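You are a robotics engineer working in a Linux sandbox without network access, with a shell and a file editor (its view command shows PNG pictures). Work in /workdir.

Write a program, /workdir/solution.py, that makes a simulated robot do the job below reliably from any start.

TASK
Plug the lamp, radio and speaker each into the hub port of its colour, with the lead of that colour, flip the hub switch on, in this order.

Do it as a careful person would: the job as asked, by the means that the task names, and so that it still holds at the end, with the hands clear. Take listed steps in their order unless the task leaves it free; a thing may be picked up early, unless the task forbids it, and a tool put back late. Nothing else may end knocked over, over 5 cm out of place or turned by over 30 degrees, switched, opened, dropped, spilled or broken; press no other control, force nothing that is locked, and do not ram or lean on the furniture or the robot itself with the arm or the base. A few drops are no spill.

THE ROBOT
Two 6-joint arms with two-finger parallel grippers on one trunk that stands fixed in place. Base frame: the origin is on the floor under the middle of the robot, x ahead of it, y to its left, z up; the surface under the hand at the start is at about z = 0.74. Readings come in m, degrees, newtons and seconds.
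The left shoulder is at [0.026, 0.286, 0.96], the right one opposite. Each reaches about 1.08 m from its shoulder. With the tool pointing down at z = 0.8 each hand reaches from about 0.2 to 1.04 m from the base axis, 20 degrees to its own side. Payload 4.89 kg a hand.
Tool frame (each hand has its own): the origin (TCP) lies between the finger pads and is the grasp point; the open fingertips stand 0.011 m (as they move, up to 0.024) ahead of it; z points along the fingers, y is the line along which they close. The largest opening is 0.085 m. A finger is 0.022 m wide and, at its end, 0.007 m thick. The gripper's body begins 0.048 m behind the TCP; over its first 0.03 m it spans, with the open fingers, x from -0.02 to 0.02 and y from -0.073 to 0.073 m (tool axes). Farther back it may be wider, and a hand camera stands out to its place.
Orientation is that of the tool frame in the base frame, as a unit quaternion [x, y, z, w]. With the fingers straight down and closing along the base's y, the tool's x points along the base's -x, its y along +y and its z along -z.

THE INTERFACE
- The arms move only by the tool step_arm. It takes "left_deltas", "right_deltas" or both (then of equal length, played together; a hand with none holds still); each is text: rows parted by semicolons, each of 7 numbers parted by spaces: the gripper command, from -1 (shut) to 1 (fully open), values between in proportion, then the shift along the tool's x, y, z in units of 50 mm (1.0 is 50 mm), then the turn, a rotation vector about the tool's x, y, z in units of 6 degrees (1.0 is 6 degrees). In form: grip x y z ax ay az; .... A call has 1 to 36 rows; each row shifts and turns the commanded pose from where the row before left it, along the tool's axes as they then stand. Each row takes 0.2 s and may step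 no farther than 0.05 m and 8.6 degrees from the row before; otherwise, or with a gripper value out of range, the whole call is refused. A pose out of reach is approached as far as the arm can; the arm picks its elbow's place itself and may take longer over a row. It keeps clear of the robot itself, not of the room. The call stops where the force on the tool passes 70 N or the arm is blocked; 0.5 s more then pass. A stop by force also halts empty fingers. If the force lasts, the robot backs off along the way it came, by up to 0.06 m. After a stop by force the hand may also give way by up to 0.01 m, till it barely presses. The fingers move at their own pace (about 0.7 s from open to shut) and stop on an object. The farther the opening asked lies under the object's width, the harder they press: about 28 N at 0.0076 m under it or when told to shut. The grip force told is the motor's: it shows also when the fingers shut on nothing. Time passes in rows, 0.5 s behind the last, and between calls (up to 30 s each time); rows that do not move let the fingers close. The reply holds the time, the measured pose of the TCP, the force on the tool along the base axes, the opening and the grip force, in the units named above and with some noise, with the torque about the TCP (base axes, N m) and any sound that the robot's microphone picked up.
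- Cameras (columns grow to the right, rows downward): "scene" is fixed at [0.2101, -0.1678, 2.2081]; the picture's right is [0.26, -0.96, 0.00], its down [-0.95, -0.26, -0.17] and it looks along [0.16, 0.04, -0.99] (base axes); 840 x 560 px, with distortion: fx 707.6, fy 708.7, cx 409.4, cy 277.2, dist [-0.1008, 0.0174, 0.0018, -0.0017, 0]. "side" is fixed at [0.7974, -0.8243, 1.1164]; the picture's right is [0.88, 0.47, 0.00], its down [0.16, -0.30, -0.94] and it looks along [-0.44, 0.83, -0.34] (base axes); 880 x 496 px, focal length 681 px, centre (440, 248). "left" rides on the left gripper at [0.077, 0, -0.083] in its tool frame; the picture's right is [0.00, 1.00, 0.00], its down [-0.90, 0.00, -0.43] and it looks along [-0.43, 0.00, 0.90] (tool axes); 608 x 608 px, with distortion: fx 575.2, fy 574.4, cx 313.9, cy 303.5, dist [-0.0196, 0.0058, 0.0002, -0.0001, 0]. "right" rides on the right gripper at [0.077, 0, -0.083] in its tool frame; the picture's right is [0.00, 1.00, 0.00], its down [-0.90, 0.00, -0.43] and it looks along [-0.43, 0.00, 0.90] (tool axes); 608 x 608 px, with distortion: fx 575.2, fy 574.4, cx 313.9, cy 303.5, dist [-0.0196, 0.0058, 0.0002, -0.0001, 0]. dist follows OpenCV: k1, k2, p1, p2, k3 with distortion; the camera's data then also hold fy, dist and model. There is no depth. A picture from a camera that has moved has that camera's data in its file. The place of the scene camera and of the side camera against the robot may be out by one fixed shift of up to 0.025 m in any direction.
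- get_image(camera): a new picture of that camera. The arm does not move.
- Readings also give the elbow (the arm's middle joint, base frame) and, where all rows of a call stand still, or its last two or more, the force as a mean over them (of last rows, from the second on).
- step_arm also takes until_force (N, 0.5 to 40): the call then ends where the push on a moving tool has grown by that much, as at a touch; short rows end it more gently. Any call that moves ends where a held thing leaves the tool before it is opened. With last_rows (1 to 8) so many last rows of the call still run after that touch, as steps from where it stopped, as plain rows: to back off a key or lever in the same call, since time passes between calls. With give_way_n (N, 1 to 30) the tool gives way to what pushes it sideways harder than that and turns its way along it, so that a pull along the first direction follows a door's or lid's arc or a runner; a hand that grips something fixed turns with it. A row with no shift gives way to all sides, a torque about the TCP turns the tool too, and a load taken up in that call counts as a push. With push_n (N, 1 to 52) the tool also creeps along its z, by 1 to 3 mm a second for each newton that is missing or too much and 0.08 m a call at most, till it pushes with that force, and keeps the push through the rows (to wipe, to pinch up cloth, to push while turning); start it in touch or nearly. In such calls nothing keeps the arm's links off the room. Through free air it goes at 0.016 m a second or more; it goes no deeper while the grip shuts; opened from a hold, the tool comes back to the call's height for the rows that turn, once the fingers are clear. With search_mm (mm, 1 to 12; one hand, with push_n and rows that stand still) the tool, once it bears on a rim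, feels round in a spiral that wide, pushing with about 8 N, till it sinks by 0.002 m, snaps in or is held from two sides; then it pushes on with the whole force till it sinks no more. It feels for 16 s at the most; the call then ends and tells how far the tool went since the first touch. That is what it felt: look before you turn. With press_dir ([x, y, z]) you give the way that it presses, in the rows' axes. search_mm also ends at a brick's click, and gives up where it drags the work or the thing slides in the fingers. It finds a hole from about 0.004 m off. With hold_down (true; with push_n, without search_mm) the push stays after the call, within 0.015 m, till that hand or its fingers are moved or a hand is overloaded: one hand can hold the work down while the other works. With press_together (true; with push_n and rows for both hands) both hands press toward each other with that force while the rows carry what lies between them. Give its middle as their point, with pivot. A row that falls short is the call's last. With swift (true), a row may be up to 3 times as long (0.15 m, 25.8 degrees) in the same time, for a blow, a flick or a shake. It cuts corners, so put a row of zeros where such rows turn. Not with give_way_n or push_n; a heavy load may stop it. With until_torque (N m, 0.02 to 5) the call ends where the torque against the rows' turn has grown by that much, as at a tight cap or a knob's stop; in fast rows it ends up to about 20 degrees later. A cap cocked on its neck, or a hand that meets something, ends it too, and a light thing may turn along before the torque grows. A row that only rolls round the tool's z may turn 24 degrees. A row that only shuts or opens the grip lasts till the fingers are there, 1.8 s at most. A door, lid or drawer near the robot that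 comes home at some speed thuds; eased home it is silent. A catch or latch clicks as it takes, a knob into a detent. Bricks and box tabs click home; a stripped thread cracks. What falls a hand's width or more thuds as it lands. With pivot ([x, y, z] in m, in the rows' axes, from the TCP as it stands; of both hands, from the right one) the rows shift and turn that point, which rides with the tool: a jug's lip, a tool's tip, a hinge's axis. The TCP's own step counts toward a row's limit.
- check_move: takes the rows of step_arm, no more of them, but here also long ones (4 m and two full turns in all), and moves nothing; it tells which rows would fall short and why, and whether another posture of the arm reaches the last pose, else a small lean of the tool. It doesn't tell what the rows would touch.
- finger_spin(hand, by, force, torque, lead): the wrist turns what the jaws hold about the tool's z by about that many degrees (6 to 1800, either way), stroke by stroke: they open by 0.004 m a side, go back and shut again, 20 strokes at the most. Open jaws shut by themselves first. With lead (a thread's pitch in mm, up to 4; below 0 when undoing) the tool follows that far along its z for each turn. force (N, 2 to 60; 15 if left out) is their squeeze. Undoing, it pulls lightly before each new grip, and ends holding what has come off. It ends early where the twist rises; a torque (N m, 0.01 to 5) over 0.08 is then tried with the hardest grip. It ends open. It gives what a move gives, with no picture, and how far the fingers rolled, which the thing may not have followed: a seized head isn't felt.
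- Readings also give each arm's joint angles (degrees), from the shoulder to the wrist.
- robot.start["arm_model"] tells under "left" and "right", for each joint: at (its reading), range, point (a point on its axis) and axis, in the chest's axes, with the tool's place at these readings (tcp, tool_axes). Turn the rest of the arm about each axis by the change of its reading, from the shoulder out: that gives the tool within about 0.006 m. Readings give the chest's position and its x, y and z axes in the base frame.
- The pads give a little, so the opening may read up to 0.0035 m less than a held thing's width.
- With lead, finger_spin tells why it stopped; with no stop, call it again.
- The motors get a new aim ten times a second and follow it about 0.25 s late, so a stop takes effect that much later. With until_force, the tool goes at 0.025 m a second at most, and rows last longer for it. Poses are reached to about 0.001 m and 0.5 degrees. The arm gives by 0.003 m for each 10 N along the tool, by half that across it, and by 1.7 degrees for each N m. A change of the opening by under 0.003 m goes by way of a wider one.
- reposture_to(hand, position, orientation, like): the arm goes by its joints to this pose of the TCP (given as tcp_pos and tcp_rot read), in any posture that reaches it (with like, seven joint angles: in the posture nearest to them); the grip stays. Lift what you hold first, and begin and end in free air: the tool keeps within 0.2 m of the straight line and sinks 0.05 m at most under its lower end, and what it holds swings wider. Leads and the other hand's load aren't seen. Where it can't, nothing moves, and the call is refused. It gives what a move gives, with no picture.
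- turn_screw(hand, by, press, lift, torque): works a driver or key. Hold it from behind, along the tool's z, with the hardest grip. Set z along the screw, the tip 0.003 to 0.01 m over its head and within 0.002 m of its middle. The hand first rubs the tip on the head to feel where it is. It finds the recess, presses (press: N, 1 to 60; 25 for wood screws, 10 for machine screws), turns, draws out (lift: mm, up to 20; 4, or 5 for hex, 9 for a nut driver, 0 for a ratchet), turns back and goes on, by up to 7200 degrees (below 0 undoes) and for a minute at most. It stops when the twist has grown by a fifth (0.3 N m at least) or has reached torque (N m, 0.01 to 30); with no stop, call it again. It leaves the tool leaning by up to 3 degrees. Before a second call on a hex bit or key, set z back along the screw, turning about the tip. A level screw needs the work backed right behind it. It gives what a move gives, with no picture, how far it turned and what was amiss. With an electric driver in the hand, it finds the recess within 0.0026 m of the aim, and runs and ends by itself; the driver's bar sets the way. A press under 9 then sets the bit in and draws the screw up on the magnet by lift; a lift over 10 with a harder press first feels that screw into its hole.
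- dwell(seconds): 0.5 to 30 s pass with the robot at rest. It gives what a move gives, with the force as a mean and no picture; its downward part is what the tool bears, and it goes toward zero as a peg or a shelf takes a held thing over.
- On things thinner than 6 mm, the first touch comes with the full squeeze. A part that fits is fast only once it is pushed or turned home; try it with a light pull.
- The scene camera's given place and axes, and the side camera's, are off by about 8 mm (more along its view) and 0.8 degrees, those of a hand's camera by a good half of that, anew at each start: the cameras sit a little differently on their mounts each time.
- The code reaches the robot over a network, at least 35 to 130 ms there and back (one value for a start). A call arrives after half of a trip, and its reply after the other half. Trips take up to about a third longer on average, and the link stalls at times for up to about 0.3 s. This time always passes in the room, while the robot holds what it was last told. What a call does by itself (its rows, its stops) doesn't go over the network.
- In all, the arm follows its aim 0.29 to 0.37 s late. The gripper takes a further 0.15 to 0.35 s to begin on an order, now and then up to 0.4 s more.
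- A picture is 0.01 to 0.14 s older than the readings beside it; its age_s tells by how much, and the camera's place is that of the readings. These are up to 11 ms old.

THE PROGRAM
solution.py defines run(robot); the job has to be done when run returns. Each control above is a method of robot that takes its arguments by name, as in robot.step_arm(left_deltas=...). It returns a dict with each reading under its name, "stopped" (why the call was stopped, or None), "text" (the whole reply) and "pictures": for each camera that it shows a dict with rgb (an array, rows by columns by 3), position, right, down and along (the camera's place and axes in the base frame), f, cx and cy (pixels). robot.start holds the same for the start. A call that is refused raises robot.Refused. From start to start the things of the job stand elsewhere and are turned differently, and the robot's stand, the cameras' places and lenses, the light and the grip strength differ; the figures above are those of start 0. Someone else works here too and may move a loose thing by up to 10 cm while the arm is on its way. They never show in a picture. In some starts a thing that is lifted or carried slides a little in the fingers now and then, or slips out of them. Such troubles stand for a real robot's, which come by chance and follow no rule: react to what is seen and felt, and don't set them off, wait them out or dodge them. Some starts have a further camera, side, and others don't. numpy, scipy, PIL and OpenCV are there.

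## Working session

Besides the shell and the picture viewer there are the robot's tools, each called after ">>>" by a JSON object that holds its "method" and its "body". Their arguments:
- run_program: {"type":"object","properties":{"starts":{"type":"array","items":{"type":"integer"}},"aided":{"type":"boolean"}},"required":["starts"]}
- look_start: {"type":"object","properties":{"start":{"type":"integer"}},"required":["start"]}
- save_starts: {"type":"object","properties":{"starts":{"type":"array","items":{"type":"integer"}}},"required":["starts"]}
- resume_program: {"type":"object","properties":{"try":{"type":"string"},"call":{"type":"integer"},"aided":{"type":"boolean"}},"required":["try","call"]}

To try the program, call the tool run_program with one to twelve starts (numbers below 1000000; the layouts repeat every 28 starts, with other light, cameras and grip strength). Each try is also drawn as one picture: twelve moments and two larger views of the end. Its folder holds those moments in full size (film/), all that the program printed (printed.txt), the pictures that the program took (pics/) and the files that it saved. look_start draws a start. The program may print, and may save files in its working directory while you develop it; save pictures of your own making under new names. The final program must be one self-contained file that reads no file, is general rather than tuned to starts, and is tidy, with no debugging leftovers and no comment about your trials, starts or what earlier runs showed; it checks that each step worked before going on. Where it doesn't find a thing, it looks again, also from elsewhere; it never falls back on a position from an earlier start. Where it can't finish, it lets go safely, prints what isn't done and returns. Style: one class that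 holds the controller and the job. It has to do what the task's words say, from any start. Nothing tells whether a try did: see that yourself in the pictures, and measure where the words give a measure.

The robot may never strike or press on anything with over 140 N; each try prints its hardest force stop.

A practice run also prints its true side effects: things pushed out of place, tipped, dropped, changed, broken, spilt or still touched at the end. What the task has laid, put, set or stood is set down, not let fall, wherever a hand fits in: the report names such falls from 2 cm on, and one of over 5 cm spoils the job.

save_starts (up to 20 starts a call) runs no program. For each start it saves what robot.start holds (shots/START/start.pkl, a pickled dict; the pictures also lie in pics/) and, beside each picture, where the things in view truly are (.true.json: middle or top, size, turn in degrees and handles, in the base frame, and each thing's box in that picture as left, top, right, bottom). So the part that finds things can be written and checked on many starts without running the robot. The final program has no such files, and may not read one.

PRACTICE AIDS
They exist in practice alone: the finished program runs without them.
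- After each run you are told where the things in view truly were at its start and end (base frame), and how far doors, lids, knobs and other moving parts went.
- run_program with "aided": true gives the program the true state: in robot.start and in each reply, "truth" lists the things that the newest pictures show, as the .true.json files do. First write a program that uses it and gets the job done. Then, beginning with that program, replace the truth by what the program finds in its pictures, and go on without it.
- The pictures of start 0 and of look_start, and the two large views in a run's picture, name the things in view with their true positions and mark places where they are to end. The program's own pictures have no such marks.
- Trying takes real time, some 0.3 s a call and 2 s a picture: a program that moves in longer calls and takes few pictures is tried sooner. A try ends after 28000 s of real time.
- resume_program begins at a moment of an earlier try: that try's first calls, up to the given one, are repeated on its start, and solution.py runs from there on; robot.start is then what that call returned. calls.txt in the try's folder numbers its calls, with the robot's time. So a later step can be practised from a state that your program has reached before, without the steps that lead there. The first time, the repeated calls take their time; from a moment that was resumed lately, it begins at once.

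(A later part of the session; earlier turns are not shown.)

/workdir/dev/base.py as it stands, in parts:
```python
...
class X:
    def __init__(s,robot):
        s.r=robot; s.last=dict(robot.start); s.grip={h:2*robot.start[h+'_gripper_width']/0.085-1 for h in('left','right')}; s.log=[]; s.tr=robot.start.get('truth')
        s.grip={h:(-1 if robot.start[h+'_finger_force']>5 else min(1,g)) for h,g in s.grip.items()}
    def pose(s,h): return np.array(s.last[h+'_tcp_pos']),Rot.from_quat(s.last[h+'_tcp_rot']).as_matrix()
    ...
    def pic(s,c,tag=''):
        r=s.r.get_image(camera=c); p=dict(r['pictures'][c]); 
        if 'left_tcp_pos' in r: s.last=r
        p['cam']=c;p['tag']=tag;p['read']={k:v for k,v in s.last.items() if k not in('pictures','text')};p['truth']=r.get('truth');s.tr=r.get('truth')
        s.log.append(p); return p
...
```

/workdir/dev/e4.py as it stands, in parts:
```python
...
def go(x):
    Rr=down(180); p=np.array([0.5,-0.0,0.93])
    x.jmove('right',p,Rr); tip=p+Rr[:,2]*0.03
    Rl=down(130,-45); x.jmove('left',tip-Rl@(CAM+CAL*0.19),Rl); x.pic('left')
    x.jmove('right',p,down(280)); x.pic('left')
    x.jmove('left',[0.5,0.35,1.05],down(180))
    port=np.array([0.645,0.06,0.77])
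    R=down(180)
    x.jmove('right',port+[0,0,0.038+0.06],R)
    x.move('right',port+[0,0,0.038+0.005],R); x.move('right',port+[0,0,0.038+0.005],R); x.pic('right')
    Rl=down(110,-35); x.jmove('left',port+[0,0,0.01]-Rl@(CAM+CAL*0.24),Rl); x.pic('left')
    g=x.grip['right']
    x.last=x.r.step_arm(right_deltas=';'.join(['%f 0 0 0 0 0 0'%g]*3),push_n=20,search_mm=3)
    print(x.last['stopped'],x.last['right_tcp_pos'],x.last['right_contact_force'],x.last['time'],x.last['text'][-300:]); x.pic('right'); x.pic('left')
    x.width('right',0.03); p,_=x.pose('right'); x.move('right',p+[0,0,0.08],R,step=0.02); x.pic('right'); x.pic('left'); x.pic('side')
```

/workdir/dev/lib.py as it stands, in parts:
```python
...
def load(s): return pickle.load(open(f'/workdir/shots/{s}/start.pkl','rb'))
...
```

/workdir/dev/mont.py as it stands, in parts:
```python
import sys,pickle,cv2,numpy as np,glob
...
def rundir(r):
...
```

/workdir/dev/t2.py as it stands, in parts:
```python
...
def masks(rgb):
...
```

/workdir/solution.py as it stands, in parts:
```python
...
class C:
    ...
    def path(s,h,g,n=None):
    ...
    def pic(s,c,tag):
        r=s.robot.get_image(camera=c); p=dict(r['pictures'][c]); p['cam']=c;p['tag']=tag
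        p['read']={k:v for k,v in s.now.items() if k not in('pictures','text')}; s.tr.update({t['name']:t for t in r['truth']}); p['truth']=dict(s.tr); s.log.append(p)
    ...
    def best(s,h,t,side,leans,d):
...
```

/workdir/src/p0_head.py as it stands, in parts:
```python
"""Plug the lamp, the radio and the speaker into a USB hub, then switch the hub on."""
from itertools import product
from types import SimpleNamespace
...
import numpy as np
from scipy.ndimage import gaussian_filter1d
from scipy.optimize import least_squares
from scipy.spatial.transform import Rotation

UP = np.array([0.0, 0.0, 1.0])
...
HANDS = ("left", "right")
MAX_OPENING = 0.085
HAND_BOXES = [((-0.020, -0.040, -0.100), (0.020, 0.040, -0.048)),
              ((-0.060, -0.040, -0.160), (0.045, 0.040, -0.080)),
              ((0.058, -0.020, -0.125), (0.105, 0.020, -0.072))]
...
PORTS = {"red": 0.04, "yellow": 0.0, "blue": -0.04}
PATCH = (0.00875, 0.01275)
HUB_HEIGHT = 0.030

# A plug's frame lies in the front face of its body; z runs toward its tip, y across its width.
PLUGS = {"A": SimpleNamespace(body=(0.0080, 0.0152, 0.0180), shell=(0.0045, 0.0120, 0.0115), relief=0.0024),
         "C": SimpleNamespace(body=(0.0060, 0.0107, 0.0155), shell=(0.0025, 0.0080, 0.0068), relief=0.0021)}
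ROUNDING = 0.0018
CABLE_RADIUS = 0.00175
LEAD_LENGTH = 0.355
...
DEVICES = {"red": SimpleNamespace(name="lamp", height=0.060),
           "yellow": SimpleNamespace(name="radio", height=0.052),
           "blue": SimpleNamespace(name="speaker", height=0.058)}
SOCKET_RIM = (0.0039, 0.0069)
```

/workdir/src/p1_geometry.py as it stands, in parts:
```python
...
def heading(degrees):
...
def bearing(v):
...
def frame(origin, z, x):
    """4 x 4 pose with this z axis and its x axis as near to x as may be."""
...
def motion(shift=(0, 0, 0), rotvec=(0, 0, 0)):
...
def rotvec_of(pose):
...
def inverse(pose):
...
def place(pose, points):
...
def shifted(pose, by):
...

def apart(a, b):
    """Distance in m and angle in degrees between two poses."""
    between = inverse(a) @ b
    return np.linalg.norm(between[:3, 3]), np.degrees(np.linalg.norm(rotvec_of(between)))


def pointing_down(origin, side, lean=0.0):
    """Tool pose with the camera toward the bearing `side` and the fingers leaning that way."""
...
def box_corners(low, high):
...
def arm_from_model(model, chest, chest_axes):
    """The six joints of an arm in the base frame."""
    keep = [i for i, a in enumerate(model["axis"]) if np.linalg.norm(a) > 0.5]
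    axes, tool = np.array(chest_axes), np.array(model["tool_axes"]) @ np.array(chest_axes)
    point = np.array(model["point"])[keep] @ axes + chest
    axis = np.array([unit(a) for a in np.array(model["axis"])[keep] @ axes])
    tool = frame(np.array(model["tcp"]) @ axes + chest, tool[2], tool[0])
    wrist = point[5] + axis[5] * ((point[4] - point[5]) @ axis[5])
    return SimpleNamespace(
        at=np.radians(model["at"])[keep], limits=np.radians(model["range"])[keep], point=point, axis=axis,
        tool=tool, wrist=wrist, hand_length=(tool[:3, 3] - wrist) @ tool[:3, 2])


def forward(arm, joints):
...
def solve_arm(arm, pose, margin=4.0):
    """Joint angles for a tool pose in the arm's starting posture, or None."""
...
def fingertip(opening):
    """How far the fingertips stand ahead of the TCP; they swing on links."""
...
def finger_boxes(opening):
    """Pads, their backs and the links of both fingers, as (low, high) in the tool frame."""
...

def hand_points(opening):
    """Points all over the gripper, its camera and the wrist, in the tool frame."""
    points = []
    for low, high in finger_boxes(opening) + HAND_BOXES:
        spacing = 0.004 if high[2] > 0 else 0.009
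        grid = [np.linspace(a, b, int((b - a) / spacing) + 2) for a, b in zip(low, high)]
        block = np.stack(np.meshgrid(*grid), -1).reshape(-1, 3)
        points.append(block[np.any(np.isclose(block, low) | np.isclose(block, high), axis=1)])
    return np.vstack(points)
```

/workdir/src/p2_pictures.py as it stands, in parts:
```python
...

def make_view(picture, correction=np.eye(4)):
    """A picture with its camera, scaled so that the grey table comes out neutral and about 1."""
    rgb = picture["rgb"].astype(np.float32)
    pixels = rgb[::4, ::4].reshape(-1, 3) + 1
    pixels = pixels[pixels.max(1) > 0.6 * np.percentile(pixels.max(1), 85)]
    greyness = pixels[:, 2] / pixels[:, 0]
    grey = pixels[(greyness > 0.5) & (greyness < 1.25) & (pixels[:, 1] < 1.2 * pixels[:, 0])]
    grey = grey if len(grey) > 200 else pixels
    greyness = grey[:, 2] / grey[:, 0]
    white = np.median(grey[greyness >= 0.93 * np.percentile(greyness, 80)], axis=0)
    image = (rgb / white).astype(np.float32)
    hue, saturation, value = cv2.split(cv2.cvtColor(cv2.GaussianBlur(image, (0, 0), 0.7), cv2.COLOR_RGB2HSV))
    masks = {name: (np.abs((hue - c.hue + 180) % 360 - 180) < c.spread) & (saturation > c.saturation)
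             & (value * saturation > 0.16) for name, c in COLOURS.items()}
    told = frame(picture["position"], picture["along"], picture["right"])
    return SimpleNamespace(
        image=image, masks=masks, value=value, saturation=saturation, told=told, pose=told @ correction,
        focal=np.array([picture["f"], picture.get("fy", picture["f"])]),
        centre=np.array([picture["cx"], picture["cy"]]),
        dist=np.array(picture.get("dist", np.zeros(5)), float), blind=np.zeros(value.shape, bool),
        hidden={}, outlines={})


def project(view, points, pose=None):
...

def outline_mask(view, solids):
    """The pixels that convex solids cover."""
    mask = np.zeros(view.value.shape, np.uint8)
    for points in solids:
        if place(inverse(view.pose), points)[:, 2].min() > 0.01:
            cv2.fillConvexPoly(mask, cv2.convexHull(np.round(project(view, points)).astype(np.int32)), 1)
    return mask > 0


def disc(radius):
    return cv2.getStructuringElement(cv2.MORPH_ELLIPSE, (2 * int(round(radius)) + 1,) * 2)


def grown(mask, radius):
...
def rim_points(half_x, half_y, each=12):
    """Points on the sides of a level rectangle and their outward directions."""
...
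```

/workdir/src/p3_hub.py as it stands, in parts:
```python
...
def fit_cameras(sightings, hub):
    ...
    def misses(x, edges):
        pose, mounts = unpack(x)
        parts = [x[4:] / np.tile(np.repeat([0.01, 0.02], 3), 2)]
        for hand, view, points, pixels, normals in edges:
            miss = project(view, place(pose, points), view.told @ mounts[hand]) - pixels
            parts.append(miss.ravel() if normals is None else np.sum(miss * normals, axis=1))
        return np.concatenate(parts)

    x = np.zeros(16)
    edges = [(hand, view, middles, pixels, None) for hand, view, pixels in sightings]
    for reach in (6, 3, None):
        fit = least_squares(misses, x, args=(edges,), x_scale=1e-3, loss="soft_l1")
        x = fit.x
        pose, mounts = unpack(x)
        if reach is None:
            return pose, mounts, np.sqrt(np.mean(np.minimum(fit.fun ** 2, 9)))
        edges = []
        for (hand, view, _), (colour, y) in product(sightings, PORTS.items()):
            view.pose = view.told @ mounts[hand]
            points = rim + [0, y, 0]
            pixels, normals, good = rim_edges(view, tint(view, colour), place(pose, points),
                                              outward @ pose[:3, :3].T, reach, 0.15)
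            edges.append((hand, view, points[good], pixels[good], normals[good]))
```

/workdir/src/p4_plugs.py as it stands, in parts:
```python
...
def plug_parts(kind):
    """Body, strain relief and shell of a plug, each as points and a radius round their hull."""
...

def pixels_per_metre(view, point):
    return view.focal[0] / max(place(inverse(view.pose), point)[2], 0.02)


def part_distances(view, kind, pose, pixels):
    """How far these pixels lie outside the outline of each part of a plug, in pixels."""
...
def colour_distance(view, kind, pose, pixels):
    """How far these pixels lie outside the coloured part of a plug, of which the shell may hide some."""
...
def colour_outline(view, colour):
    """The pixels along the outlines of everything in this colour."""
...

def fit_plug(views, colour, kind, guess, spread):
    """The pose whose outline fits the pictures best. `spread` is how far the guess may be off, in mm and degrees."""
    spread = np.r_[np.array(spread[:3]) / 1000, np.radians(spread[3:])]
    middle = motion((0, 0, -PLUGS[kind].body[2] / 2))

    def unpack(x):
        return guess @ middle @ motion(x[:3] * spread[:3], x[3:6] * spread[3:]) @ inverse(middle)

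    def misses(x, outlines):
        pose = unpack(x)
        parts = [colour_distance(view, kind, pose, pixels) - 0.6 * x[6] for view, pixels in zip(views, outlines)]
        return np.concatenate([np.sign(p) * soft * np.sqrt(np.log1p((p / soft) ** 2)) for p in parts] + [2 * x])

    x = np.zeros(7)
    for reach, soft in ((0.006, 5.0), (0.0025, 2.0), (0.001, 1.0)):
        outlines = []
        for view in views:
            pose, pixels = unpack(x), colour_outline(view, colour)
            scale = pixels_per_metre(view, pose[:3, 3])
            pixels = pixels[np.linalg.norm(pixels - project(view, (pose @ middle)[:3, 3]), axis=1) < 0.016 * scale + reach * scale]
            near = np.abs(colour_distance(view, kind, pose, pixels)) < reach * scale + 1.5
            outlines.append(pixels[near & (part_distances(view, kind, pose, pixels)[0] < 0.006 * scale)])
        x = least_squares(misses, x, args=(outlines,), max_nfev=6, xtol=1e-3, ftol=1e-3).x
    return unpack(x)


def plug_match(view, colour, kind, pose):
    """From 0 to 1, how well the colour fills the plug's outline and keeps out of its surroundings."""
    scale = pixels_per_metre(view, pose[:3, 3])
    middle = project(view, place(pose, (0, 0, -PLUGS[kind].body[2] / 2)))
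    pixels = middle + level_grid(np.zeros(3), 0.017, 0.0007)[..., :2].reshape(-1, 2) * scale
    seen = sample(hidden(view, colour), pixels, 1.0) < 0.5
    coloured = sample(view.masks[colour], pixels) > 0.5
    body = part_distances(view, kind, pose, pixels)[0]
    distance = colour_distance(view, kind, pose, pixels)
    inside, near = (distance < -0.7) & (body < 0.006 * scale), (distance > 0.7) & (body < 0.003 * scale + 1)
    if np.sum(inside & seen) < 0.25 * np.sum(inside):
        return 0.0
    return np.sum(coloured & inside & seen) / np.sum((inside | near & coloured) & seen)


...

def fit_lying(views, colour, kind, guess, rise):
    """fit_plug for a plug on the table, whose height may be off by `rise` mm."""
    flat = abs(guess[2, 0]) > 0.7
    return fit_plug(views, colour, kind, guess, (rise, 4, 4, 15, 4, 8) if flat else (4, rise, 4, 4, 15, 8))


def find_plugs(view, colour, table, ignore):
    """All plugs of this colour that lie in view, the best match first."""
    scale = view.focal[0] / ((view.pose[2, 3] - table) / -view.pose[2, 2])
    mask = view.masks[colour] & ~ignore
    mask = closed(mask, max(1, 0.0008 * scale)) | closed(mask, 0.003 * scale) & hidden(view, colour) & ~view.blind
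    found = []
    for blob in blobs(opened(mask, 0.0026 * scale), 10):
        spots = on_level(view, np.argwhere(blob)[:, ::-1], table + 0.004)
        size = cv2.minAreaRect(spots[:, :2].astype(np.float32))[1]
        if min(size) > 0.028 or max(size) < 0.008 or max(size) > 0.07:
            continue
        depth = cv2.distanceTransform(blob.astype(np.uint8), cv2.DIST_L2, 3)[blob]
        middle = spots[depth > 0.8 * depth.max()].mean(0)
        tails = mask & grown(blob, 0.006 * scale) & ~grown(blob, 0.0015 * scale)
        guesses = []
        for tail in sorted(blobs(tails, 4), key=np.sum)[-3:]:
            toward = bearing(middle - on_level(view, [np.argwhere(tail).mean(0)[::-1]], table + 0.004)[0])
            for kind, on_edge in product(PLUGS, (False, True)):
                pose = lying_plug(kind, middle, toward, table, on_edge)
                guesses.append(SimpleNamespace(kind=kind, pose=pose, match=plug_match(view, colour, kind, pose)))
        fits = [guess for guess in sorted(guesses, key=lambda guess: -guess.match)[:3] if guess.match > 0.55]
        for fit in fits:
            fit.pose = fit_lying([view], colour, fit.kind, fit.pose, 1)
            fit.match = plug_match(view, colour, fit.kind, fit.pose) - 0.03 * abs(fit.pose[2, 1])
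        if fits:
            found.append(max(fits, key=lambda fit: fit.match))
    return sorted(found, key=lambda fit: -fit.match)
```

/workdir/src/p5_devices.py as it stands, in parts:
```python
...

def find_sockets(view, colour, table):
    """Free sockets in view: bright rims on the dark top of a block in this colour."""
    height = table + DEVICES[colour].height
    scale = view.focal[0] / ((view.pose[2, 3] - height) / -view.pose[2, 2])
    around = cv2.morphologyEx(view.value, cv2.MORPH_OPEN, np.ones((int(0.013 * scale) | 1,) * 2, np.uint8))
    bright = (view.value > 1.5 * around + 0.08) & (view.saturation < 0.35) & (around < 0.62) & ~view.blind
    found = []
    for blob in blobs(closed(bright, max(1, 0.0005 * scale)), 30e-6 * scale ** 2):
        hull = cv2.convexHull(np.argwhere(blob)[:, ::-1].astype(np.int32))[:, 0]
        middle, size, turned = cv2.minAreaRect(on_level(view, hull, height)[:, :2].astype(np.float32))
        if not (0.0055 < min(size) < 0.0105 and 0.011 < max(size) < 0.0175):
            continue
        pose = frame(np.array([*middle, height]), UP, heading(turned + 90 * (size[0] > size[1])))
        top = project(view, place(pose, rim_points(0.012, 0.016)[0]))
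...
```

View /workdir/v/a.png

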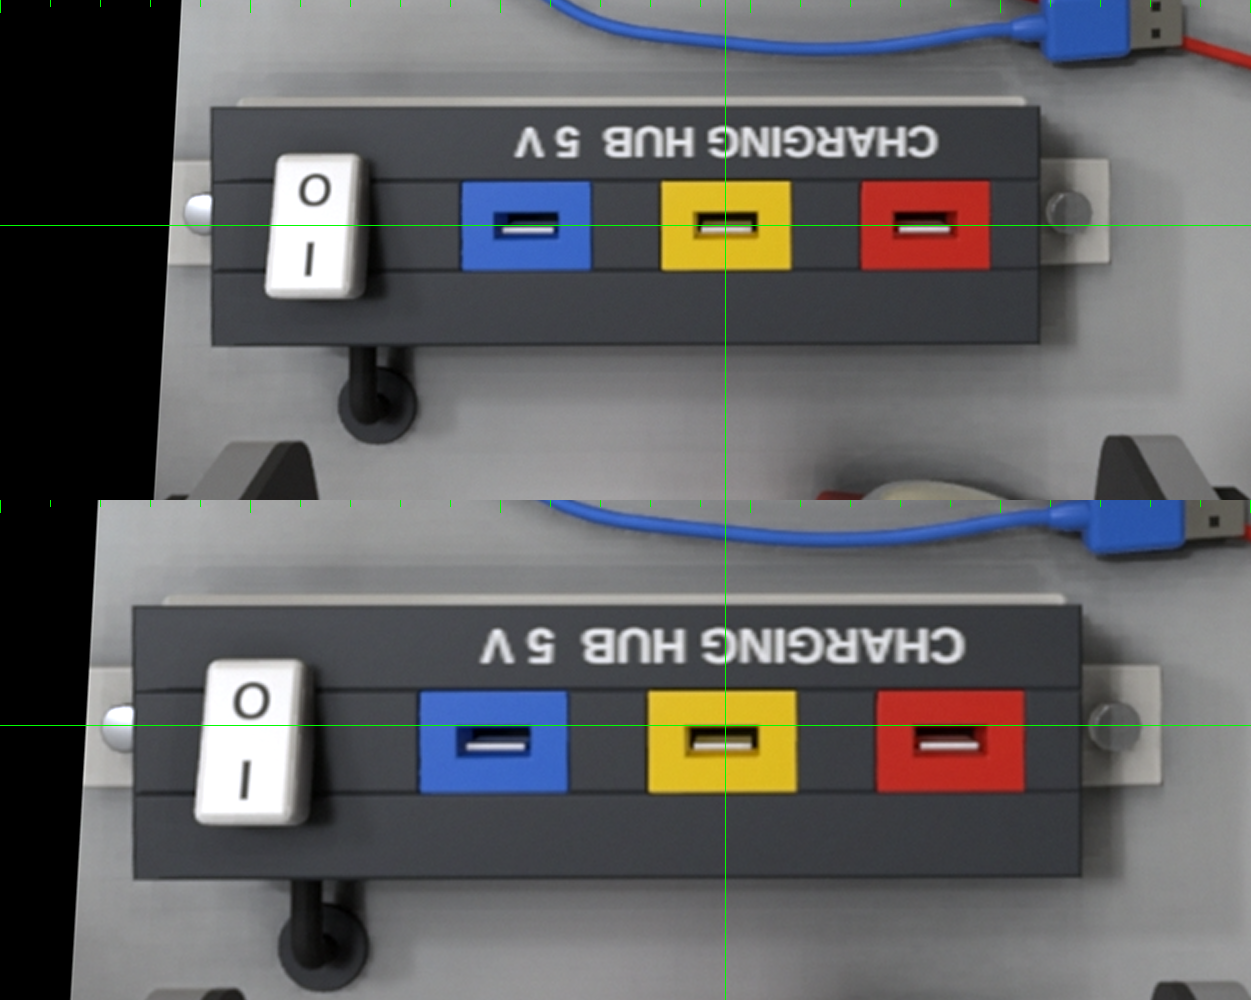

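```bash
cd /workdir && python3 - <<'E'
p='src/p0_head.py'; s=open(p).read()
s=s.replace("from itertools import product","from functools import lru_cache\nfrom itertools import product")
s=s.replace('''HUB_HEIGHT = 0.030
''','''HUB_HEIGHT = 0.030
SWITCH = -0.080
HUB_BOXES = [((-0.025, -0.104, -0.03), (0.025, 0.064, 0.0)),
             ((-0.013, -0.128, -0.03), (0.013, 0.088, -0.023)),
             ((0.024, -0.090, -0.03), (0.054, -0.070, -0.010)),
             ((-0.014, SWITCH - 0.009, 0.0), (0.014, SWITCH + 0.009, 0.008))]
''')
s=s.replace('''SOCKET_RIM = (0.0039, 0.0069)
''','''SOCKET_RIM = (0.0039, 0.0069)
DEVICE_HALF = (0.030, 0.029)

# Where to look from high above, in the hub's frame.
OVERVIEWS = [(-0.07, 0.09), (-0.07, -0.15), (0.09, 0.09), (0.09, -0.17), (-0.23, 0.08), (-0.23, -0.15), (-0.07, -0.32)]
PARKED = {"left": (0.42, 0.40, 1.05), "right": (0.42, -0.42, 1.05)}
OTHER = {"left": "right", "right": "left"}
''')
open(p,'w').write(s)

p='src/p1_geometry.py'; s=open(p).read()
s=s.replace("at=np.radians(model[\"at\"])[keep],","keep=keep, at=np.radians(model[\"at\"])[keep],")
a=s.index("def hand_points(")
s=s[:a]+'''@lru_cache(maxsize=None)
def hand_parts(millimetres):
    """For each part of the gripper, its camera and the wrist, points all over it in the tool frame."""
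    parts = []
    for low, high in finger_boxes(millimetres / 1000) + HAND_BOXES:
        spacing = 0.004 if high[2] > 0 else 0.009
        grid = [np.linspace(a, b, int((b - a) / spacing) + 2) for a, b in zip(low, high)]
        block = np.stack(np.meshgrid(*grid), -1).reshape(-1, 3)
        parts.append(block[np.any(np.isclose(block, low) | np.isclose(block, high), axis=1)])
    return parts


def hand_points(opening):
    return np.vstack(hand_parts(round(opening * 1000)))


def row_text(start, end, opening):
    """One row of step_arm."""
    step = inverse(start) @ end
    numbers = [2 * opening / MAX_OPENING - 1, *step[:3, 3] / 0.05, *np.degrees(rotvec_of(step)) / 6]
    return " ".join(f"{number:.5f}" for number in numbers)


'''
s=s.replace('''def apart(''','''def raised(pose, by):
    return shifted(pose, UP * by)


def apart(''')
open(p,'w').write(s)

p='src/p2_pictures.py'; s=open(p).read()
s=s.replace("def make_view(picture, correction=np.eye(4)):","def make_view(picture, pose=None):")
s=s.replace('''    told = frame(picture["position"], picture["along"], picture["right"])
''','''    if pose is None:
        pose = frame(picture["position"], picture["along"], picture["right"])
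''')
s=s.replace("told=told, pose=told @ correction,","pose=pose,")
a=s.index("def outline_mask("); b=s.index("def disc(")
s=s[:a]+'''def outline_mask(view, solids, nearer_than=np.inf):
    """The pixels that convex solids cover."""
    mask = np.zeros(view.value.shape, np.uint8)
    for points in solids:
        depth = place(inverse(view.pose), points)[:, 2]
        points = points[(depth > 0.015) & (depth < nearer_than)]
        if len(points) > 2:
            cv2.fillConvexPoly(mask, cv2.convexHull(np.round(project(view, points)).astype(np.int32)), 1)
    return mask > 0


'''+s[b:]
open(p,'w').write(s)

p='src/p3_hub.py'; s=open(p).read()
s=s.replace("view.told @ mounts[hand]) - pixels","camera @ mounts[hand]) - pixels")
s=s.replace("for hand, view, points, pixels, normals in edges:","for hand, view, camera, points, pixels, normals in edges:")
s=s.replace("edges = [(hand, view, middles, pixels, None) for hand, view, pixels in sightings]","cameras = [view.pose for _, view, _ in sightings]\n    edges = [(hand, view, view.pose, middles, pixels, None) for hand, view, pixels in sightings]")
s=s.replace("for (hand, view, _), (colour, y) in product(sightings, PORTS.items()):","for ((hand, view, _), camera), (colour, y) in product(zip(sightings, cameras), PORTS.items()):")
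s=s.replace("view.pose = view.told @ mounts[hand]","view.pose = camera @ mounts[hand]")
s=s.replace("edges.append((hand, view, points[good]","edges.append((hand, view, camera, points[good]")
s=s.rstrip()+"\n\n\n"
open(p,'w').write(s)
p='src/p0_head.py'; s=open(p).read()
s=s.replace("PATCH = (0.00875, 0.01275)","PATCH = (0.00885, 0.01285)")
open(p,'w').write(s)

p='src/p4_plugs.py'; s=open(p).read()
a=s.index("def fit_plug("); b=s.index("def plug_match(")
s=s[:a]+'''def fit_plug(views, colour, kind, guess, across, spread):
    """The pose whose outline fits the pictures best.

    `spread` is how far the guess may be off: in mm square to `across`, along it and along the plug,
    then in degrees about these three axes.
    """
    spread = np.r_[np.array(spread[:3]) / 1000, np.radians(spread[3:])]
    middle = frame(body_middle(kind, guess), guess[:3, 2], np.cross(across, guess[:3, 2]))
    offset = inverse(middle) @ guess

    def unpack(x):
        return middle @ motion(x[:3] * spread[:3], x[3:6] * spread[3:]) @ offset

    def misses(x, outlines, soft):
        pose = unpack(x)
        miss = np.concatenate([colour_distance(view, kind, pose, pixels) for view, pixels in zip(views, outlines)])
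        miss -= 0.6 * x[6]
        return np.r_[np.sign(miss) * soft * np.sqrt(np.log1p((miss / soft) ** 2)), 2 * x]

    x = np.zeros(7)
    for reach, soft in ((0.006, 5.0), (0.0025, 2.0), (0.001, 1.0)):
        outlines, pose = [], unpack(x)
        for view in views:
            pixels, scale = colour_outline(view, colour), pixels_per_metre(view, pose[:3, 3])
            pixels = pixels[part_distances(view, kind, pose, pixels)[0] < 0.006 * scale]
            outlines.append(pixels[np.abs(colour_distance(view, kind, pose, pixels)) < reach * scale + 1.5])
        x = least_squares(misses, x, args=(outlines, soft), max_nfev=6, xtol=1e-3, ftol=1e-3).x
    return unpack(x)


'''+s[b:]
s=s.replace('''def pixels_per_metre(''','''def body_middle(kind, pose):
    return place(pose, (0, 0, -PLUGS[kind].body[2] / 2))


def plug_tip(kind, pose):
    return place(pose, (0, 0, PLUGS[kind].shell[2]))


def pixels_per_metre(''')
s=s.replace("project(view, place(pose, (0, 0, -PLUGS[kind].body[2] / 2)))","project(view, body_middle(kind, pose))")
a=s.index("def fit_lying("); b=s.index("def find_plugs(")
s=s[:a]+'''def fit_lying(views, colour, kind, guess, rise):
    """fit_plug for a plug that lies somewhere, at a height that may be off by `rise` mm."""
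    return fit_plug(views, colour, kind, guess, np.cross(guess[:3, 2], UP), (rise, 4, 4, 15, 4 * rise, 8 * rise))


def between_pads(plug):
    """A plug's pose in the tool frame, once the pads have centred it and turned it parallel to them."""
    axis = plug[:3, 2] * [1, 0, 1]
    if abs(plug[1, 0]) > abs(plug[1, 1]):
        return frame(plug[:3, 3] * [1, 0, 1], axis, plug[:3, 0] * [0, 1, 0])
    return frame(plug[:3, 3] * [1, 0, 1], axis, np.cross(plug[:3, 1] * [0, 1, 0], axis))


def width_along(size, plug, way):
    """The side of a plug's body or shell that lies more nearly along this direction."""
    return size[int(abs(plug[:3, 1] @ way) > abs(plug[:3, 0] @ way))]


'''+s[b:]
s=s.replace("def find_plugs(view, colour, table, ignore):","def find_plugs(view, colour, table, ignore):")
open(p,'w').write(s)

p='src/p5_devices.py'; s=open(p).read()
s=s.replace("def find_sockets(view, colour, table):","def find_sockets(view, colour, table, ignore):")
s=s.replace("& (around < 0.62) & ~view.blind","& (around < 0.62) & ~view.blind & ~ignore")
open(p,'w').write(s)
E
cat > src/p6_job.py <<'E'
# ---------------------------------------------------------------- the job

class Job:
    """The robot's controller and the steps of the job. A step that fails raises RuntimeError."""

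    def __init__(self, robot):
        self.robot, self.now = robot, robot.start
        chest = np.array(self.now["chest position"]), self.now["chest axes"]
        self.arms = {hand: arm_from_model(self.now["arm_model"][hand], *chest) for hand in HANDS}
        self.mounts = {hand: inverse(self.tool(hand)) @ make_view(self.now["pictures"][hand]).pose for hand in HANDS}
        self.opening = dict.fromkeys(HANDS, MAX_OPENING)
        self.table = 0.74
        self.hub = None
        self.devices = {}
        self.seated = {}
        self.held = {}
        self.overturned = set()

    # ------------------------------------------------------------ readings and room

    def tool(self, hand):
        return motion(self.now[hand + "_tcp_pos"], Rotation.from_quat(self.now[hand + "_tcp_rot"]).as_rotvec())

    def joints(self, hand):
        return np.radians(self.now[hand + "_joint angles"])[self.arms[hand].keep]

    def width(self, hand):
        return self.now[hand + "_gripper_width"]

    def reaches(self, hand, *poses):
        return all(solve_arm(self.arms[hand], pose) is not None for pose in poses)

    def socket(self, colour, kind):
        """The frame of the socket that this plug belongs in."""
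        return self.hub @ motion((0, PORTS[colour], 0)) if kind == "A" else self.devices[colour]

    def solids(self):
        """What stands on the table, as upright boxes (pose, low, high)."""
        if self.hub is None:
            return []
        boxes = [(self.hub, low, high) for low, high in HUB_BOXES]
        for pose in self.devices.values():
            boxes.append((pose, (*np.negative(DEVICE_HALF), self.table - pose[2, 3]), (*DEVICE_HALF, 0.0)))
        for colour, kind in self.seated:
            boxes.append((self.socket(colour, kind), (-0.005, -0.008, 0.0), (0.005, 0.008, 0.03)))
        return boxes

    def lift_needed(self, points, margin):
        """How far these points have to rise to stay this far off the table and what stands on it."""
        lift = self.table + margin - points[:, 2].min()
        for pose, low, high in self.solids():
            local = place(inverse(pose), points)
            over = np.all((local[:, :2] > np.array(low[:2]) - margin) & (local[:, :2] < np.array(high[:2]) + margin), 1)
            if over.any():
                lift = max(lift, high[2] + margin - local[over, 2].min())
        return lift

    def bulk(self, hand):
        """Points of the hand and of the plug in it, in the tool frame."""
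        points = [hand_points(self.width(hand)), hand_points(self.opening[hand])]
        if hand in self.held:
            points.append(place(self.held[hand].pose, plug_parts(self.held[hand].kind)[2][0]))
        return np.vstack(points)

    # ------------------------------------------------------------ moving

    def play(self, ways, **options):
        """Lead the hands through their poses; tell why that stopped early, if it did."""
        count = max(len(way) for way in ways.values())
        ways = {hand: [self.tool(hand)] + way + way[-1:] * (count - len(way)) for hand, way in ways.items()}
        for first in range(0, count, 36):
            rows = {hand + "_deltas": ";".join(row_text(way[i], way[i + 1], self.opening[hand])
                                               for i in range(first, min(first + 36, count)))
                    for hand, way in ways.items()}
            self.now = self.robot.step_arm(**rows, **options)
            if self.now["stopped"]:
                return self.now["stopped"]
        return None

    def way(self, hand, stops, pace=0.048):
        """Poses through the stops: straight for the TCP, and turning the way the joints allow."""
        arm, joints, fine = self.arms[hand], self.joints(hand), [self.tool(hand)]
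        poses = []
        for stop in stops:
            start, goal = fine[-1], solve_arm(arm, stop, 0)
            swing, fine = rotvec_of(inverse(start) @ stop), []
            for part in np.linspace(0, 1, 25):
                by_joints = goal is not None and 0 < part < 1 and np.abs(goal - joints).max() > 1.0
                pose = forward(arm, joints + (goal - joints) * part) if by_joints else start @ motion(rotvec=swing * part)
                pose[:3, 3] = start[:3, 3] + (stop - start)[:3, 3] * part
                fine.append(pose)
            rows = np.cumsum([0] + [max(np.divide(apart(a, b), (pace, 8.3))) + 1e-6 for a, b in zip(fine, fine[1:])])
            at = np.linspace(0, rows[-1], int(rows[-1]) + 2)[1:]
            turns = Slerp(rows, Rotation.from_matrix([pose[:3, :3] for pose in fine]))(at).as_rotvec()
            shifts = interp1d(rows, [pose[:3, 3] for pose in fine], axis=0)(at)
            poses += [motion(shift, rotvec) for shift, rotvec in zip(shifts, turns)]
            joints = joints if goal is None else goal
        return poses

    def move(self, hand, *stops, pace=0.048):
        self.follow({hand: self.way(hand, stops, pace)})

    def follow(self, ways):
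        stopped = self.play(ways)
        if stopped:
            raise RuntimeError(f"a move was stopped: {stopped}")

    def travel(self, **goals):
        """Take the hands to their goals over the top of whatever is between."""
        ways = {}
        for hand, goal in goals.items():
            start, carrying = self.tool(hand), hand in self.held
            if np.all(np.less(apart(start, goal), (0.003, 2))):
                continue
            bulk, margin = self.bulk(hand), 0.015 if carrying else 0.045
            lifts = [(self.lift_needed(place(pose, bulk), margin), pose[2, 3]) for pose in [start] + self.way(hand, [goal])]
            top = max([0] + [height + lift for lift, height in lifts if lift > 0])
            stops = [raised(pose, top - pose[2, 3]) for pose in (start, goal) if top > pose[2, 3] + 0.002]
            ways[hand] = self.way(hand, stops + [goal], 0.035 if carrying else 0.048)
        if ways:
            self.follow({hand: way + way[-1:] for hand, way in ways.items()})

    def settle(self, hand, goal, within=0.0005):
        """Go to a pose nearby and correct what the arm misses it by."""
        for _ in range(4):
            distance, turned = apart(self.tool(hand), goal)
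            if distance < within and turned < 0.6:
                return
            self.move(hand, goal, pace=0.025)

    def feel(self, hand, goal, force):
        """Go slowly toward a pose; tell whether something was met on the way."""
        return bool(self.play({hand: self.way(hand, [goal], 0.005)}, until_force=force))

    def grip(self, hand, opening):
        self.opening[hand] = opening
        self.play({hand: [self.tool(hand)] * 2})

    def parked(self, hand):
        return pointing_down(PARKED[hand], 180)

    def bring(self, hand, goal):
        """Take one hand to work, with the other out of its way."""
        other = OTHER[hand]
        self.opening[other] = MAX_OPENING
        if np.linalg.norm((self.tool(other) - goal)[:2, 3]) < 0.25:
            self.travel(**{other: self.parked(other)})
        self.travel(**{hand: goal, other: self.parked(other)})

    # ------------------------------------------------------------ looking

    def look(self, hand, at=None):
        """A picture from a hand's camera, with the pixels marked where a hand may hide the point `at`."""
        view = make_view(self.robot.get_image(camera=hand)["pictures"][hand], self.tool(hand) @ self.mounts[hand])
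        parts = [place(self.tool(h), part) for h in HANDS for part in hand_parts(round(self.width(h) * 1000))]
        depth = np.inf if at is None else place(inverse(view.pose), at)[2] + 0.004
        view.blind = grown(outline_mask(view, parts, depth), 3)
        return view

    def viewpoint(self, hand, target, distance, sides, leans):
        """The first tool pose in reach and in the clear from which the camera faces the target, or None."""
        for side, lean in product(sides, leans):
            pose = pointing_down(np.zeros(3), side, lean)
            pose = shifted(pose, target - place(pose @ self.mounts[hand], (0, 0, distance)))
            if self.reaches(hand, pose) and self.lift_needed(place(pose, hand_points(MAX_OPENING)), 0.02) <= 0:
                return pose
        return None

    def look_at(self, hands, target, distance, sides, leans):
        """A picture of the target by the first of these hands that gets there, or None."""
        for hand in hands:
            pose = self.viewpoint(hand, target, distance, sides, leans)
            if pose is not None:
                self.opening[hand] = MAX_OPENING
                self.bring(hand, pose)
                return self.look(hand)
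        return None

    def overview(self, spot):
        """A picture of the table round a spot from high above."""
        hands = HANDS if spot[1] > 0.02 else HANDS[::-1]
        view = self.look_at(hands, np.array([spot[0], spot[1], self.table]), 0.46, [180], (20, 10, 0, -10))
        if view is not None and self.hub is not None:
            self.note_devices(view)
        return view

    def overviews(self, near):
        """Overviews of the whole table, beginning with the nearest to this spot."""
        spots = place(self.hub, np.column_stack([OVERVIEWS, np.zeros(len(OVERVIEWS))]))
        for spot in sorted(spots, key=lambda spot: np.linalg.norm((spot - near)[:2])):
            view = self.overview(spot)
            if view is not None:
                yield view

    def note_devices(self, view):
        """Take down where the devices in view stand; tell which of them were seen."""
        hub = outline_mask(view, [place(self.hub, box_corners(*box)) for box in HUB_BOXES])
        seen = []
        for colour in DEVICES:
            sockets = find_sockets(view, colour, self.table, hub)
            if len(sockets) == 1 and (colour, "C") not in self.seated:
                self.devices[colour] = sockets[0]
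                seen.append(colour)
        return seen

    def find_hub(self):
        for picture in self.now["pictures"].values():
            hub = find_hub(make_view(picture), self.table + HUB_HEIGHT)[0]
            if hub is not None:
                return hub
        for x, y in product((0.68, 0.82, 0.5), (0.08, -0.15, 0.3)):
            view = self.overview((x, y))
            hub = None if view is None else find_hub(view, self.table + HUB_HEIGHT)[0]
            if hub is not None:
                return hub
        raise RuntimeError("the hub was not found")

    def calibrate(self):
        """Find the hub, and from its ports, seen from all round, how the cameras sit on the hands."""
        hub, sightings = self.find_hub(), []
        aslant = (10, 0, -10, 20, 30)
        for hand in HANDS:
            for sides, leans in (([180], (20, 10, 0, -10)), ([100, 120], aslant), ([180], (-25,)), ([260, 240], aslant)):
                view = self.look_at([hand], hub[:3, 3], 0.21, sides, leans)
                pose, pixels = (None, None) if view is None else find_hub(view, self.table + HUB_HEIGHT)
                if pose is not None:
                    hub = pose
                    sightings.append((hand, view, pixels))
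            if sum(sighting[0] == hand for sighting in sightings) < 3:
                raise RuntimeError("the hub's ports were not seen from enough sides")
        hub, offsets, miss = fit_cameras(sightings, hub)
        if miss > 1.2:
            raise RuntimeError("the pictures of the hub disagree")
        self.hub, self.table = hub, hub[2, 3] - HUB_HEIGHT
        self.mounts = {hand: self.mounts[hand] @ offsets[hand] for hand in HANDS}

    def plug_in_view(self, view, colour, kind):
        """The pose of this plug where it lies in the picture, or None."""
        ports = [place(self.socket(name, "A"), rim_points(PATCH[0] + 0.002, PATCH[1] + 0.002)[0]) for name in PORTS]
        fits = [fit for fit in find_plugs(view, colour, self.table, outline_mask(view, ports)) if fit.kind == kind]
        return fits[0].pose if fits and fits[0].match > 0.88 else None

    def find_plug(self, colour, kind):
        for view in self.overviews(place(self.hub, OVERVIEWS[kind == "C"] + (0,))):
            plug = self.plug_in_view(view, colour, kind)
            if plug is not None:
                return plug
        raise RuntimeError("the plug was not found")

    def find_device(self, colour):
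        if colour not in self.devices:
            for _ in self.overviews(self.socket(colour, "A")[:3, 3] + (0.05, 2 * PORTS[colour], 0)):
                if colour in self.devices:
                    return
            raise RuntimeError(f"the {DEVICES[colour].name}'s socket was not found")

    def measure_held(self, hand, views):
        """Find how the plug sits in the fingers; tell how far its tip is from where it was thought to be."""
        held, tool = self.held[hand], self.tool(hand)
        guess = tool @ held.pose
        plug = fit_plug(views, held.colour, held.kind, guess, tool[:3, 1], (2, 0.3, 2, 1.5, 8, 1.5))
        if max(plug_match(view, held.colour, held.kind, plug) for view in views) < 0.75:
            raise RuntimeError("the plug is not seen in the fingers")
        held.pose = inverse(tool) @ plug
        return np.linalg.norm(plug_tip(held.kind, plug) - plug_tip(held.kind, guess))

    # ------------------------------------------------------------ picking a plug up

    def shell_grip(self, kind, plug):
        """The tool pose and the width at which a hand pinches a lying plug's shell from above."""
        toward = bearing(plug[:3, 2])
        width = width_along(PLUGS[kind].shell, plug, heading(toward + 90))
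        tips = max(self.table + 0.0006, place(plug, (0, 0, 0.004))[2] - 0.0045)
        origin = plug[:3, 3] + heading(toward) * 0.012
        return pointing_down((origin[0], origin[1], tips + fingertip(width)), toward), width

    def has_room(self, view, grip, opening, own):
        """Whether the fingers fit in there, with nothing coloured under them but the pixels `own`."""
        if self.lift_needed(place(raised(grip, 0.002), hand_points(opening)), 0.002) > 0:
            return False
        half, tips = opening / 2 + 0.007, fingertip(opening)
        ground = outline_mask(view, [place(grip, box_corners((-0.0115, -half, tips - 0.003), (0.0115, half, tips)))])
        coloured = (view.saturation > 0.4) & (view.saturation * view.value > 0.15) & ~view.blind
        return np.sum(ground & coloured & ~own) < 5e-6 * pixels_per_metre(view, grip[:3, 3]) ** 2

    def pick(self, hand, colour, kind, plug):
        """Pick a plug up by its shell, which leaves its body free for the other hand."""
        toward = bearing(plug[:3, 2])
        above = self.look_at([hand], body_middle(kind, plug), 0.2, [toward], (22, 10, 0))
        plug = None if above is None else self.plug_in_view(above, colour, kind)
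        if plug is None:
            raise RuntimeError("the plug is not where it was")
        grip, width = self.shell_grip(kind, plug)
        opening = width + 0.009
        own = outline_mask(above, [place(plug, box_corners((-0.007, -0.011, -0.03), (0.007, 0.011, 0.003)))])
        if not self.has_room(above, grip, opening, own & grown(above.masks[colour], 4)):
            raise RuntimeError("no room for the fingers")
        self.opening[hand] = 0.05
        self.move(hand, raised(grip, 0.03))
        near = self.look(hand)
        plug = fit_lying([above, near], colour, kind, plug, 2)
        if plug_match(near, colour, kind, plug) < 0.85:
            raise RuntimeError("the plug has moved")
        grip, width = self.shell_grip(kind, plug)
        self.grip(hand, opening)
        self.settle(hand, raised(grip, 0.012))
        self.feel(hand, grip, 4)
        if self.tool(hand)[2, 3] > grip[2, 3] + 0.002:
            raise RuntimeError("the fingers met something")
        self.grip(hand, 0.0)
        if not -0.003 < self.width(hand) - width < 0.002:
            raise RuntimeError("the fingers did not shut on the shell")
        self.held[hand] = SimpleNamespace(colour=colour, kind=kind, pose=between_pads(inverse(self.tool(hand)) @ plug))

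    # ------------------------------------------------------------ from hand to hand

    def body_grip(self, kind, plug, across):
        """The tool pose and the width at which a hand holds a plug's body from behind, its camera on top."""
        width = width_along(PLUGS[kind].body, plug, across)
        closing = plug[:3, int(width == PLUGS[kind].body[1])]
        side = np.cross(closing, plug[:3, 2])
        return frame(place(plug, (0, 0, -0.0035 - fingertip(width))), plug[:3, 2], side * np.sign(side[2])), width

    def meeting_pose(self, giver, near):
        """Where the giver holds the plug out, in front of the hub, so that both hands get there."""
        toward = 90 if giver == "left" else 270
        offers = [(np.hypot(x + 0.12, y) + abs(twist) / 400, x, y, twist) for x, y, twist in
                  product((-0.12, -0.16, -0.2), np.arange(-0.16, 0.17, 0.04), (0, 25, -25))]
        for _, x, y, twist in sorted(offers):
            spot = np.array([self.hub[0, 3] + x, near[1] + y, self.table + 0.115])
            pose = pointing_down(spot, toward + twist, -45)
            taker = pointing_down(place(pose, (-0.04, 0, 0.021)), toward + twist, 45)
            if self.reaches(giver, pose, pose @ motion((0, 0, -0.05))) and \
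                    self.reaches(OTHER[giver], taker, taker @ motion((0, 0, -0.05))):
                return pose
        raise RuntimeError("the hands cannot meet")

    def hand_over(self, giver, near):
        """Pass the plug to the other hand, which takes it so that it points out between the fingers."""
        taker, held = OTHER[giver], self.held[giver]
        meeting, back = self.meeting_pose(giver, near), motion((0.008, 0, -0.04))
        self.move(giver, raised(self.tool(giver), 0.05), pace=0.02)
        self.travel(**{giver: meeting})
        self.opening[taker] = 0.042
        self.travel(**{taker: self.body_grip(held.kind, meeting @ held.pose, meeting[:3, 1])[0] @ back})
        self.measure_held(giver, self.look_at_held(giver, HANDS))
        plug = self.tool(giver) @ held.pose
        grip, width = self.body_grip(held.kind, plug, meeting[:3, 1])
        self.move(taker, grip @ motion((0, 0, -0.02)), grip @ motion((0, 0, -0.002)), pace=0.02)
        self.settle(taker, grip)
        self.grip(taker, 0.0)
        if not -0.003 < self.width(taker) - width < 0.002:
            self.grip(taker, 0.042)
            self.move(taker, grip @ back)
            raise RuntimeError("the second hand did not shut on the plug's body")
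        held.pose = between_pads(inverse(self.tool(taker)) @ self.tool(giver) @ held.pose)
        self.held = {taker: held}
        self.grip(giver, 0.045)
        self.move(giver, self.tool(giver) @ motion((0.005, 0, -0.035)))
        self.measure_held(taker, self.look_at_held(taker, HANDS))
        self.opening[giver] = MAX_OPENING
        self.move(giver, self.tool(giver) @ motion((0, 0, -0.05)))
        self.travel(**{giver: self.parked(giver)})

    def look_at_held(self, holder, hands):
        held = self.held[holder]
        return [self.look(hand, body_middle(held.kind, self.tool(holder) @ held.pose)) for hand in hands]

    # ------------------------------------------------------------ plugging in

    def over_socket(self, hand, socket, facing, height):
        """The tool pose that holds the plug's tip this high over the socket."""
        held = self.held[hand]
        origin = socket[:3, 3] + UP * (height + PLUGS[held.kind].shell[2])
        return frame(origin, -UP, facing * np.sign(facing @ socket[:3, 0]) * 0 + socket[:3, 0] * np.sign(facing @ socket[:3, 0])) @ inverse(held.pose)

    def insert(self, hand):
        """Push the plug in the hand home."""
        held = self.held[hand]
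        colour, kind = held.colour, held.kind
        socket = self.socket(colour, kind)
        facings = [socket[:3, 0] * sign for sign in ((-1, 1) if kind == "C" else (1 if colour in self.overturned else -1,))]
        facings = [f for f in facings if self.reaches(hand, self.over_socket(hand, socket, f, 0.02))]
        if not facings:
            raise RuntimeError("the socket is out of reach")
        facing = min(facings, key=lambda f: abs(solve_arm(self.arms[hand], self.over_socket(hand, socket, f, 0.02))[5] - self.joints(hand)[5]))
        self.travel(**{hand: self.over_socket(hand, socket, facing, 0.02)})
        views = self.look_at_held(hand, [hand])
        self.measure_held(hand, views)
        if kind == "C" and colour not in self.note_devices(views[0]):
            del self.devices[colour]
            raise RuntimeError("the socket is not where it was")
        socket = self.socket(colour, kind)
        self.settle(hand, self.over_socket(hand, socket, facing, 0.003), 0.0004)
        self.play({hand: [self.tool(hand)] * 3}, push_n=20, search_mm=3)
        plug = self.tool(hand) @ held.pose
        if plug[2, 3] - socket[2, 3] > 0.003:
            self.move(hand, raised(self.tool(hand), 0.02), pace=0.01)
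            raise RuntimeError("the plug did not go in")
        self.grip(hand, self.width(hand) + 0.01)
        del self.held[hand]
        self.seated[colour, kind] = plug
        self.move(hand, raised(self.tool(hand), 0.04), pace=0.015)
        self.look(hand)

    def connect(self, colour, kind):
        if kind == "C":
            self.find_device(colour)
        plug = self.find_plug(colour, kind)
        socket = self.socket(colour, kind)
        grip = self.shell_grip(kind, plug)[0]
        hover = pointing_down(socket[:3, 3] + UP * 0.07, 180)
        pickers = [hand for hand in (HANDS if plug[1, 2] > 0 else HANDS[::-1])
                   if self.reaches(hand, grip, raised(grip, 0.06)) and self.reaches(OTHER[hand], hover)]
        if not pickers:
            raise RuntimeError("out of reach")
        self.pick(pickers[0], colour, kind, plug)
        self.hand_over(pickers[0], (socket + self.socket(colour, "A"))[:3, 3] / 2)
        self.insert(OTHER[pickers[0]])

    def run(self):
        self.calibrate()
        for colour, kind in product(PORTS, PLUGS):
            self.connect(colour, kind)


def run(robot):
    Job(robot).run()
E
sed -i 's/^from scipy.ndimage import/from scipy.interpolate import interp1d\nfrom scipy.ndimage import/; s/import Rotation$/import Rotation, Slerp/' src/p0_head.py
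cat > dev/harness.py <<'E'


# ================================================================ development harness
import pickle, time, base64, traceback, zlib
RESUME = None
STOP_AFTER = None
LOG, LINES, SNAPS, STACK, FITS = [], [], [], [], []
STATE = ('mounts', 'opening', 'table', 'hub', 'devices', 'seated', 'held', 'overturned', 'arms')
T0 = time.time()
class Wrap:
    def __init__(s, r): s.r = r; s.start = r.start; s.n = 0; s.Refused = r.Refused; s.t = 0; s.truth = {}; s.last = r.start
    def __getattr__(s, name):
        def f(**k):
            s.n += 1
            o = getattr(s.r, name)(**k)
            s.t = o.get('time', s.t)
            if name == 'get_image':
                p = dict(o['pictures'][k['camera']]); p['cam'] = k['camera']; p['tag'] = STACK[-1] if STACK else ''
                p['read'] = {a: b for a, b in s.last.items() if a not in ('pictures', 'text')}; p['fits'] = []; p['call'] = s.n
                p['rgb'] = cv2.imencode('.png', p['rgb'])[1]
                LOG.append(p)
            else:
                s.last = o
                extra = [l for l in o['text'].splitlines() if 'heard' in l]
                opts = {a: b for a, b in k.items() if 'deltas' not in a}
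                if o.get('stopped') or extra or 'push_n' in opts:
                    say('!', opts, o.get('stopped'), *extra, *[np.round(o[h + '_contact_force']).tolist() for h in HANDS if h + '_deltas' in k])
            return o
        return f
def say(*a): LINES.append('%3d %5.1f p%-2d ' % (W.n, W.t, len(LOG)) + ' ' * len(STACK) + ' '.join(str(x) for x in a))
def short(x):
    if isinstance(x, np.ndarray) and x.shape == (4, 4):
        return '<%.1f %.1f %.1f z%.0f/%.1f x%.0f>' % (*x[:3, 3] * 1e3, bearing(x[:3, 2]), np.degrees(np.arcsin(np.clip(x[2, 2], -1, 1))), bearing(x[:3, 0]))
    if isinstance(x, np.ndarray): return str(np.round(x, 3).tolist()) if x.size < 7 else 'arr'
    if isinstance(x, (list, tuple)): return '[' + ' '.join(short(i) for i in x[:4]) + ']'
    if isinstance(x, SimpleNamespace): return 'view' if hasattr(x, 'image') else short(list(vars(x).values()))
    if isinstance(x, float): return '%.4f' % x
    return str(x)
def traced(name, fn):
    def f(self, *a, **k):
        if name in SNAP_AT:
            SNAPS.append((W.n, name, short(a), pickle.dumps({s: getattr(self, s) for s in STATE if hasattr(self, s)})))
        if name not in QUIET: say(name, *[short(x) for x in a])
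        STACK.append(name)
        try: o = fn(self, *a, **k)
        except RuntimeError as e:
            STACK.pop()
            if not getattr(e, 'said', 0): say('X', name, e); e.said = 1
            raise
        STACK.pop()
        if name in QUIET or o is not None: say('=', name, short(o), *([short(h.pose) for h in self.held.values()] if name == 'measure_held' else []))
        if STOP_AFTER and STOP_AFTER(name, a): raise KeyboardInterrupt
        return o
    return f
SNAP_AT = ('connect', 'switch_on', 'attempt')
QUIET = ('measure_held', 'plug_in_view', 'has_room')
SKIP = ('tool joints width reaches socket solids lift_needed bulk play way move follow travel settle feel grip parked bring look viewpoint '
        'look_at overviews overview note_devices shell_grip body_grip look_at_held over_socket run __init__ level_at meeting_pose').split()
for _n, _f in list(vars(Job).items()):
    if callable(_f) and _n not in SKIP and not _n.startswith('_'): setattr(Job, _n, traced(_n, _f))
_look = Job.look
def _look2(self, *a, **k):
    v = _look(self, *a, **k); v.log = LOG[-1]; v.log['pose'] = v.pose; v.log['blind'] = np.packbits(v.blind); return v
Job.look = _look2
_match = plug_match
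def plug_match(view, colour, kind, pose):
    m = _match(view, colour, kind, pose)
    if hasattr(view, 'log'): view.log['fits'].append((colour, kind, pose, m))
    return m
_fc = fit_cameras
def fit_cameras(*a):
    o = _fc(*a); say('calib', short(o[0]), '%.2f' % o[2], len(a[0])); return o
_grip = Job.grip
def _grip2(self, hand, opening):
    _grip(self, hand, opening)
    if opening == 0: say('shut', hand, '%.1f' % (self.width(hand) * 1e3), self.now[hand + '_finger_force'], short(self.tool(hand)))
Job.grip = _grip2
def run(robot):
    global W
    W = Wrap(robot)
    try:
        if RESUME:
            job = Job.__new__(Job); job.robot = W; W.n = RESUME[0]; job.now = robot.start if 'left_tcp_pos' in robot.start else W.dwell(seconds=0.5)
            vars(job).update(pickle.loads(zlib.decompress(base64.b64decode(RESUME[1]))))
            DEV(job)
        else:
            DEV(Job(W))
    except KeyboardInterrupt: pass
    except Exception as e:
        LINES.append(traceback.format_exc()); print('ended by', repr(e))
    finally:
        say('real %.0f s' % (time.time() - T0))
        open('trace.txt', 'w').write('\n'.join(LINES) + '\n')
        pickle.dump(LOG, open('log.pkl', 'wb')); pickle.dump(SNAPS, open('snaps.pkl', 'wb'))
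def DEV(job): job.run()
E
cat > dev/mk.py <<'E'
"""mk.py [final] | [run_start call] [extra.py]"""
import sys,glob,pickle,base64,zlib
sys.path.insert(0,'/workdir/dev')
from mont import rundir
s=''.join(open(f).read() for f in sorted(glob.glob('/workdir/src/p*.py')))
a=sys.argv[1:]
if a!=['final']:
    s+=open('/workdir/dev/harness.py').read()
    extra=[x for x in a if x.endswith('.py')]; a=[x for x in a if x not in extra]
    if a:
        sn=[x for x in pickle.load(open(rundir(a[0])+'/snaps.pkl','rb')) if x[0]==int(a[1])][0]
        s+='RESUME = (%d, %r)\n'%(sn[0],base64.b64encode(zlib.compress(sn[3])).decode()); print(rundir(a[0]),sn[:3])
    for x in extra: s+=open(x).read()
compile(s,'s','exec'); open('/workdir/solution.py','w').write(s)
E
python3 - <<'E'
p='/workdir/src/p6_job.py'; s=open(p).read()
s=s.replace("facing * np.sign(facing @ socket[:3, 0]) * 0 + socket","socket")
s=s.replace('''    def run(self):
        self.calibrate()
        for colour, kind in product(PORTS, PLUGS):
            self.connect(colour, kind)''','''    def run(self):
        if self.hub is None:
            self.calibrate()
        for colour, kind in product(PORTS, PLUGS):
            if (colour, kind) not in self.seated:
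                self.connect(colour, kind)''')
open(p,'w').write(s)
E
python3 dev/mk.py && python3 -m pyflakes solution.py 2>&1 | head
```

```text
python3.13: No module named pyflakes
```

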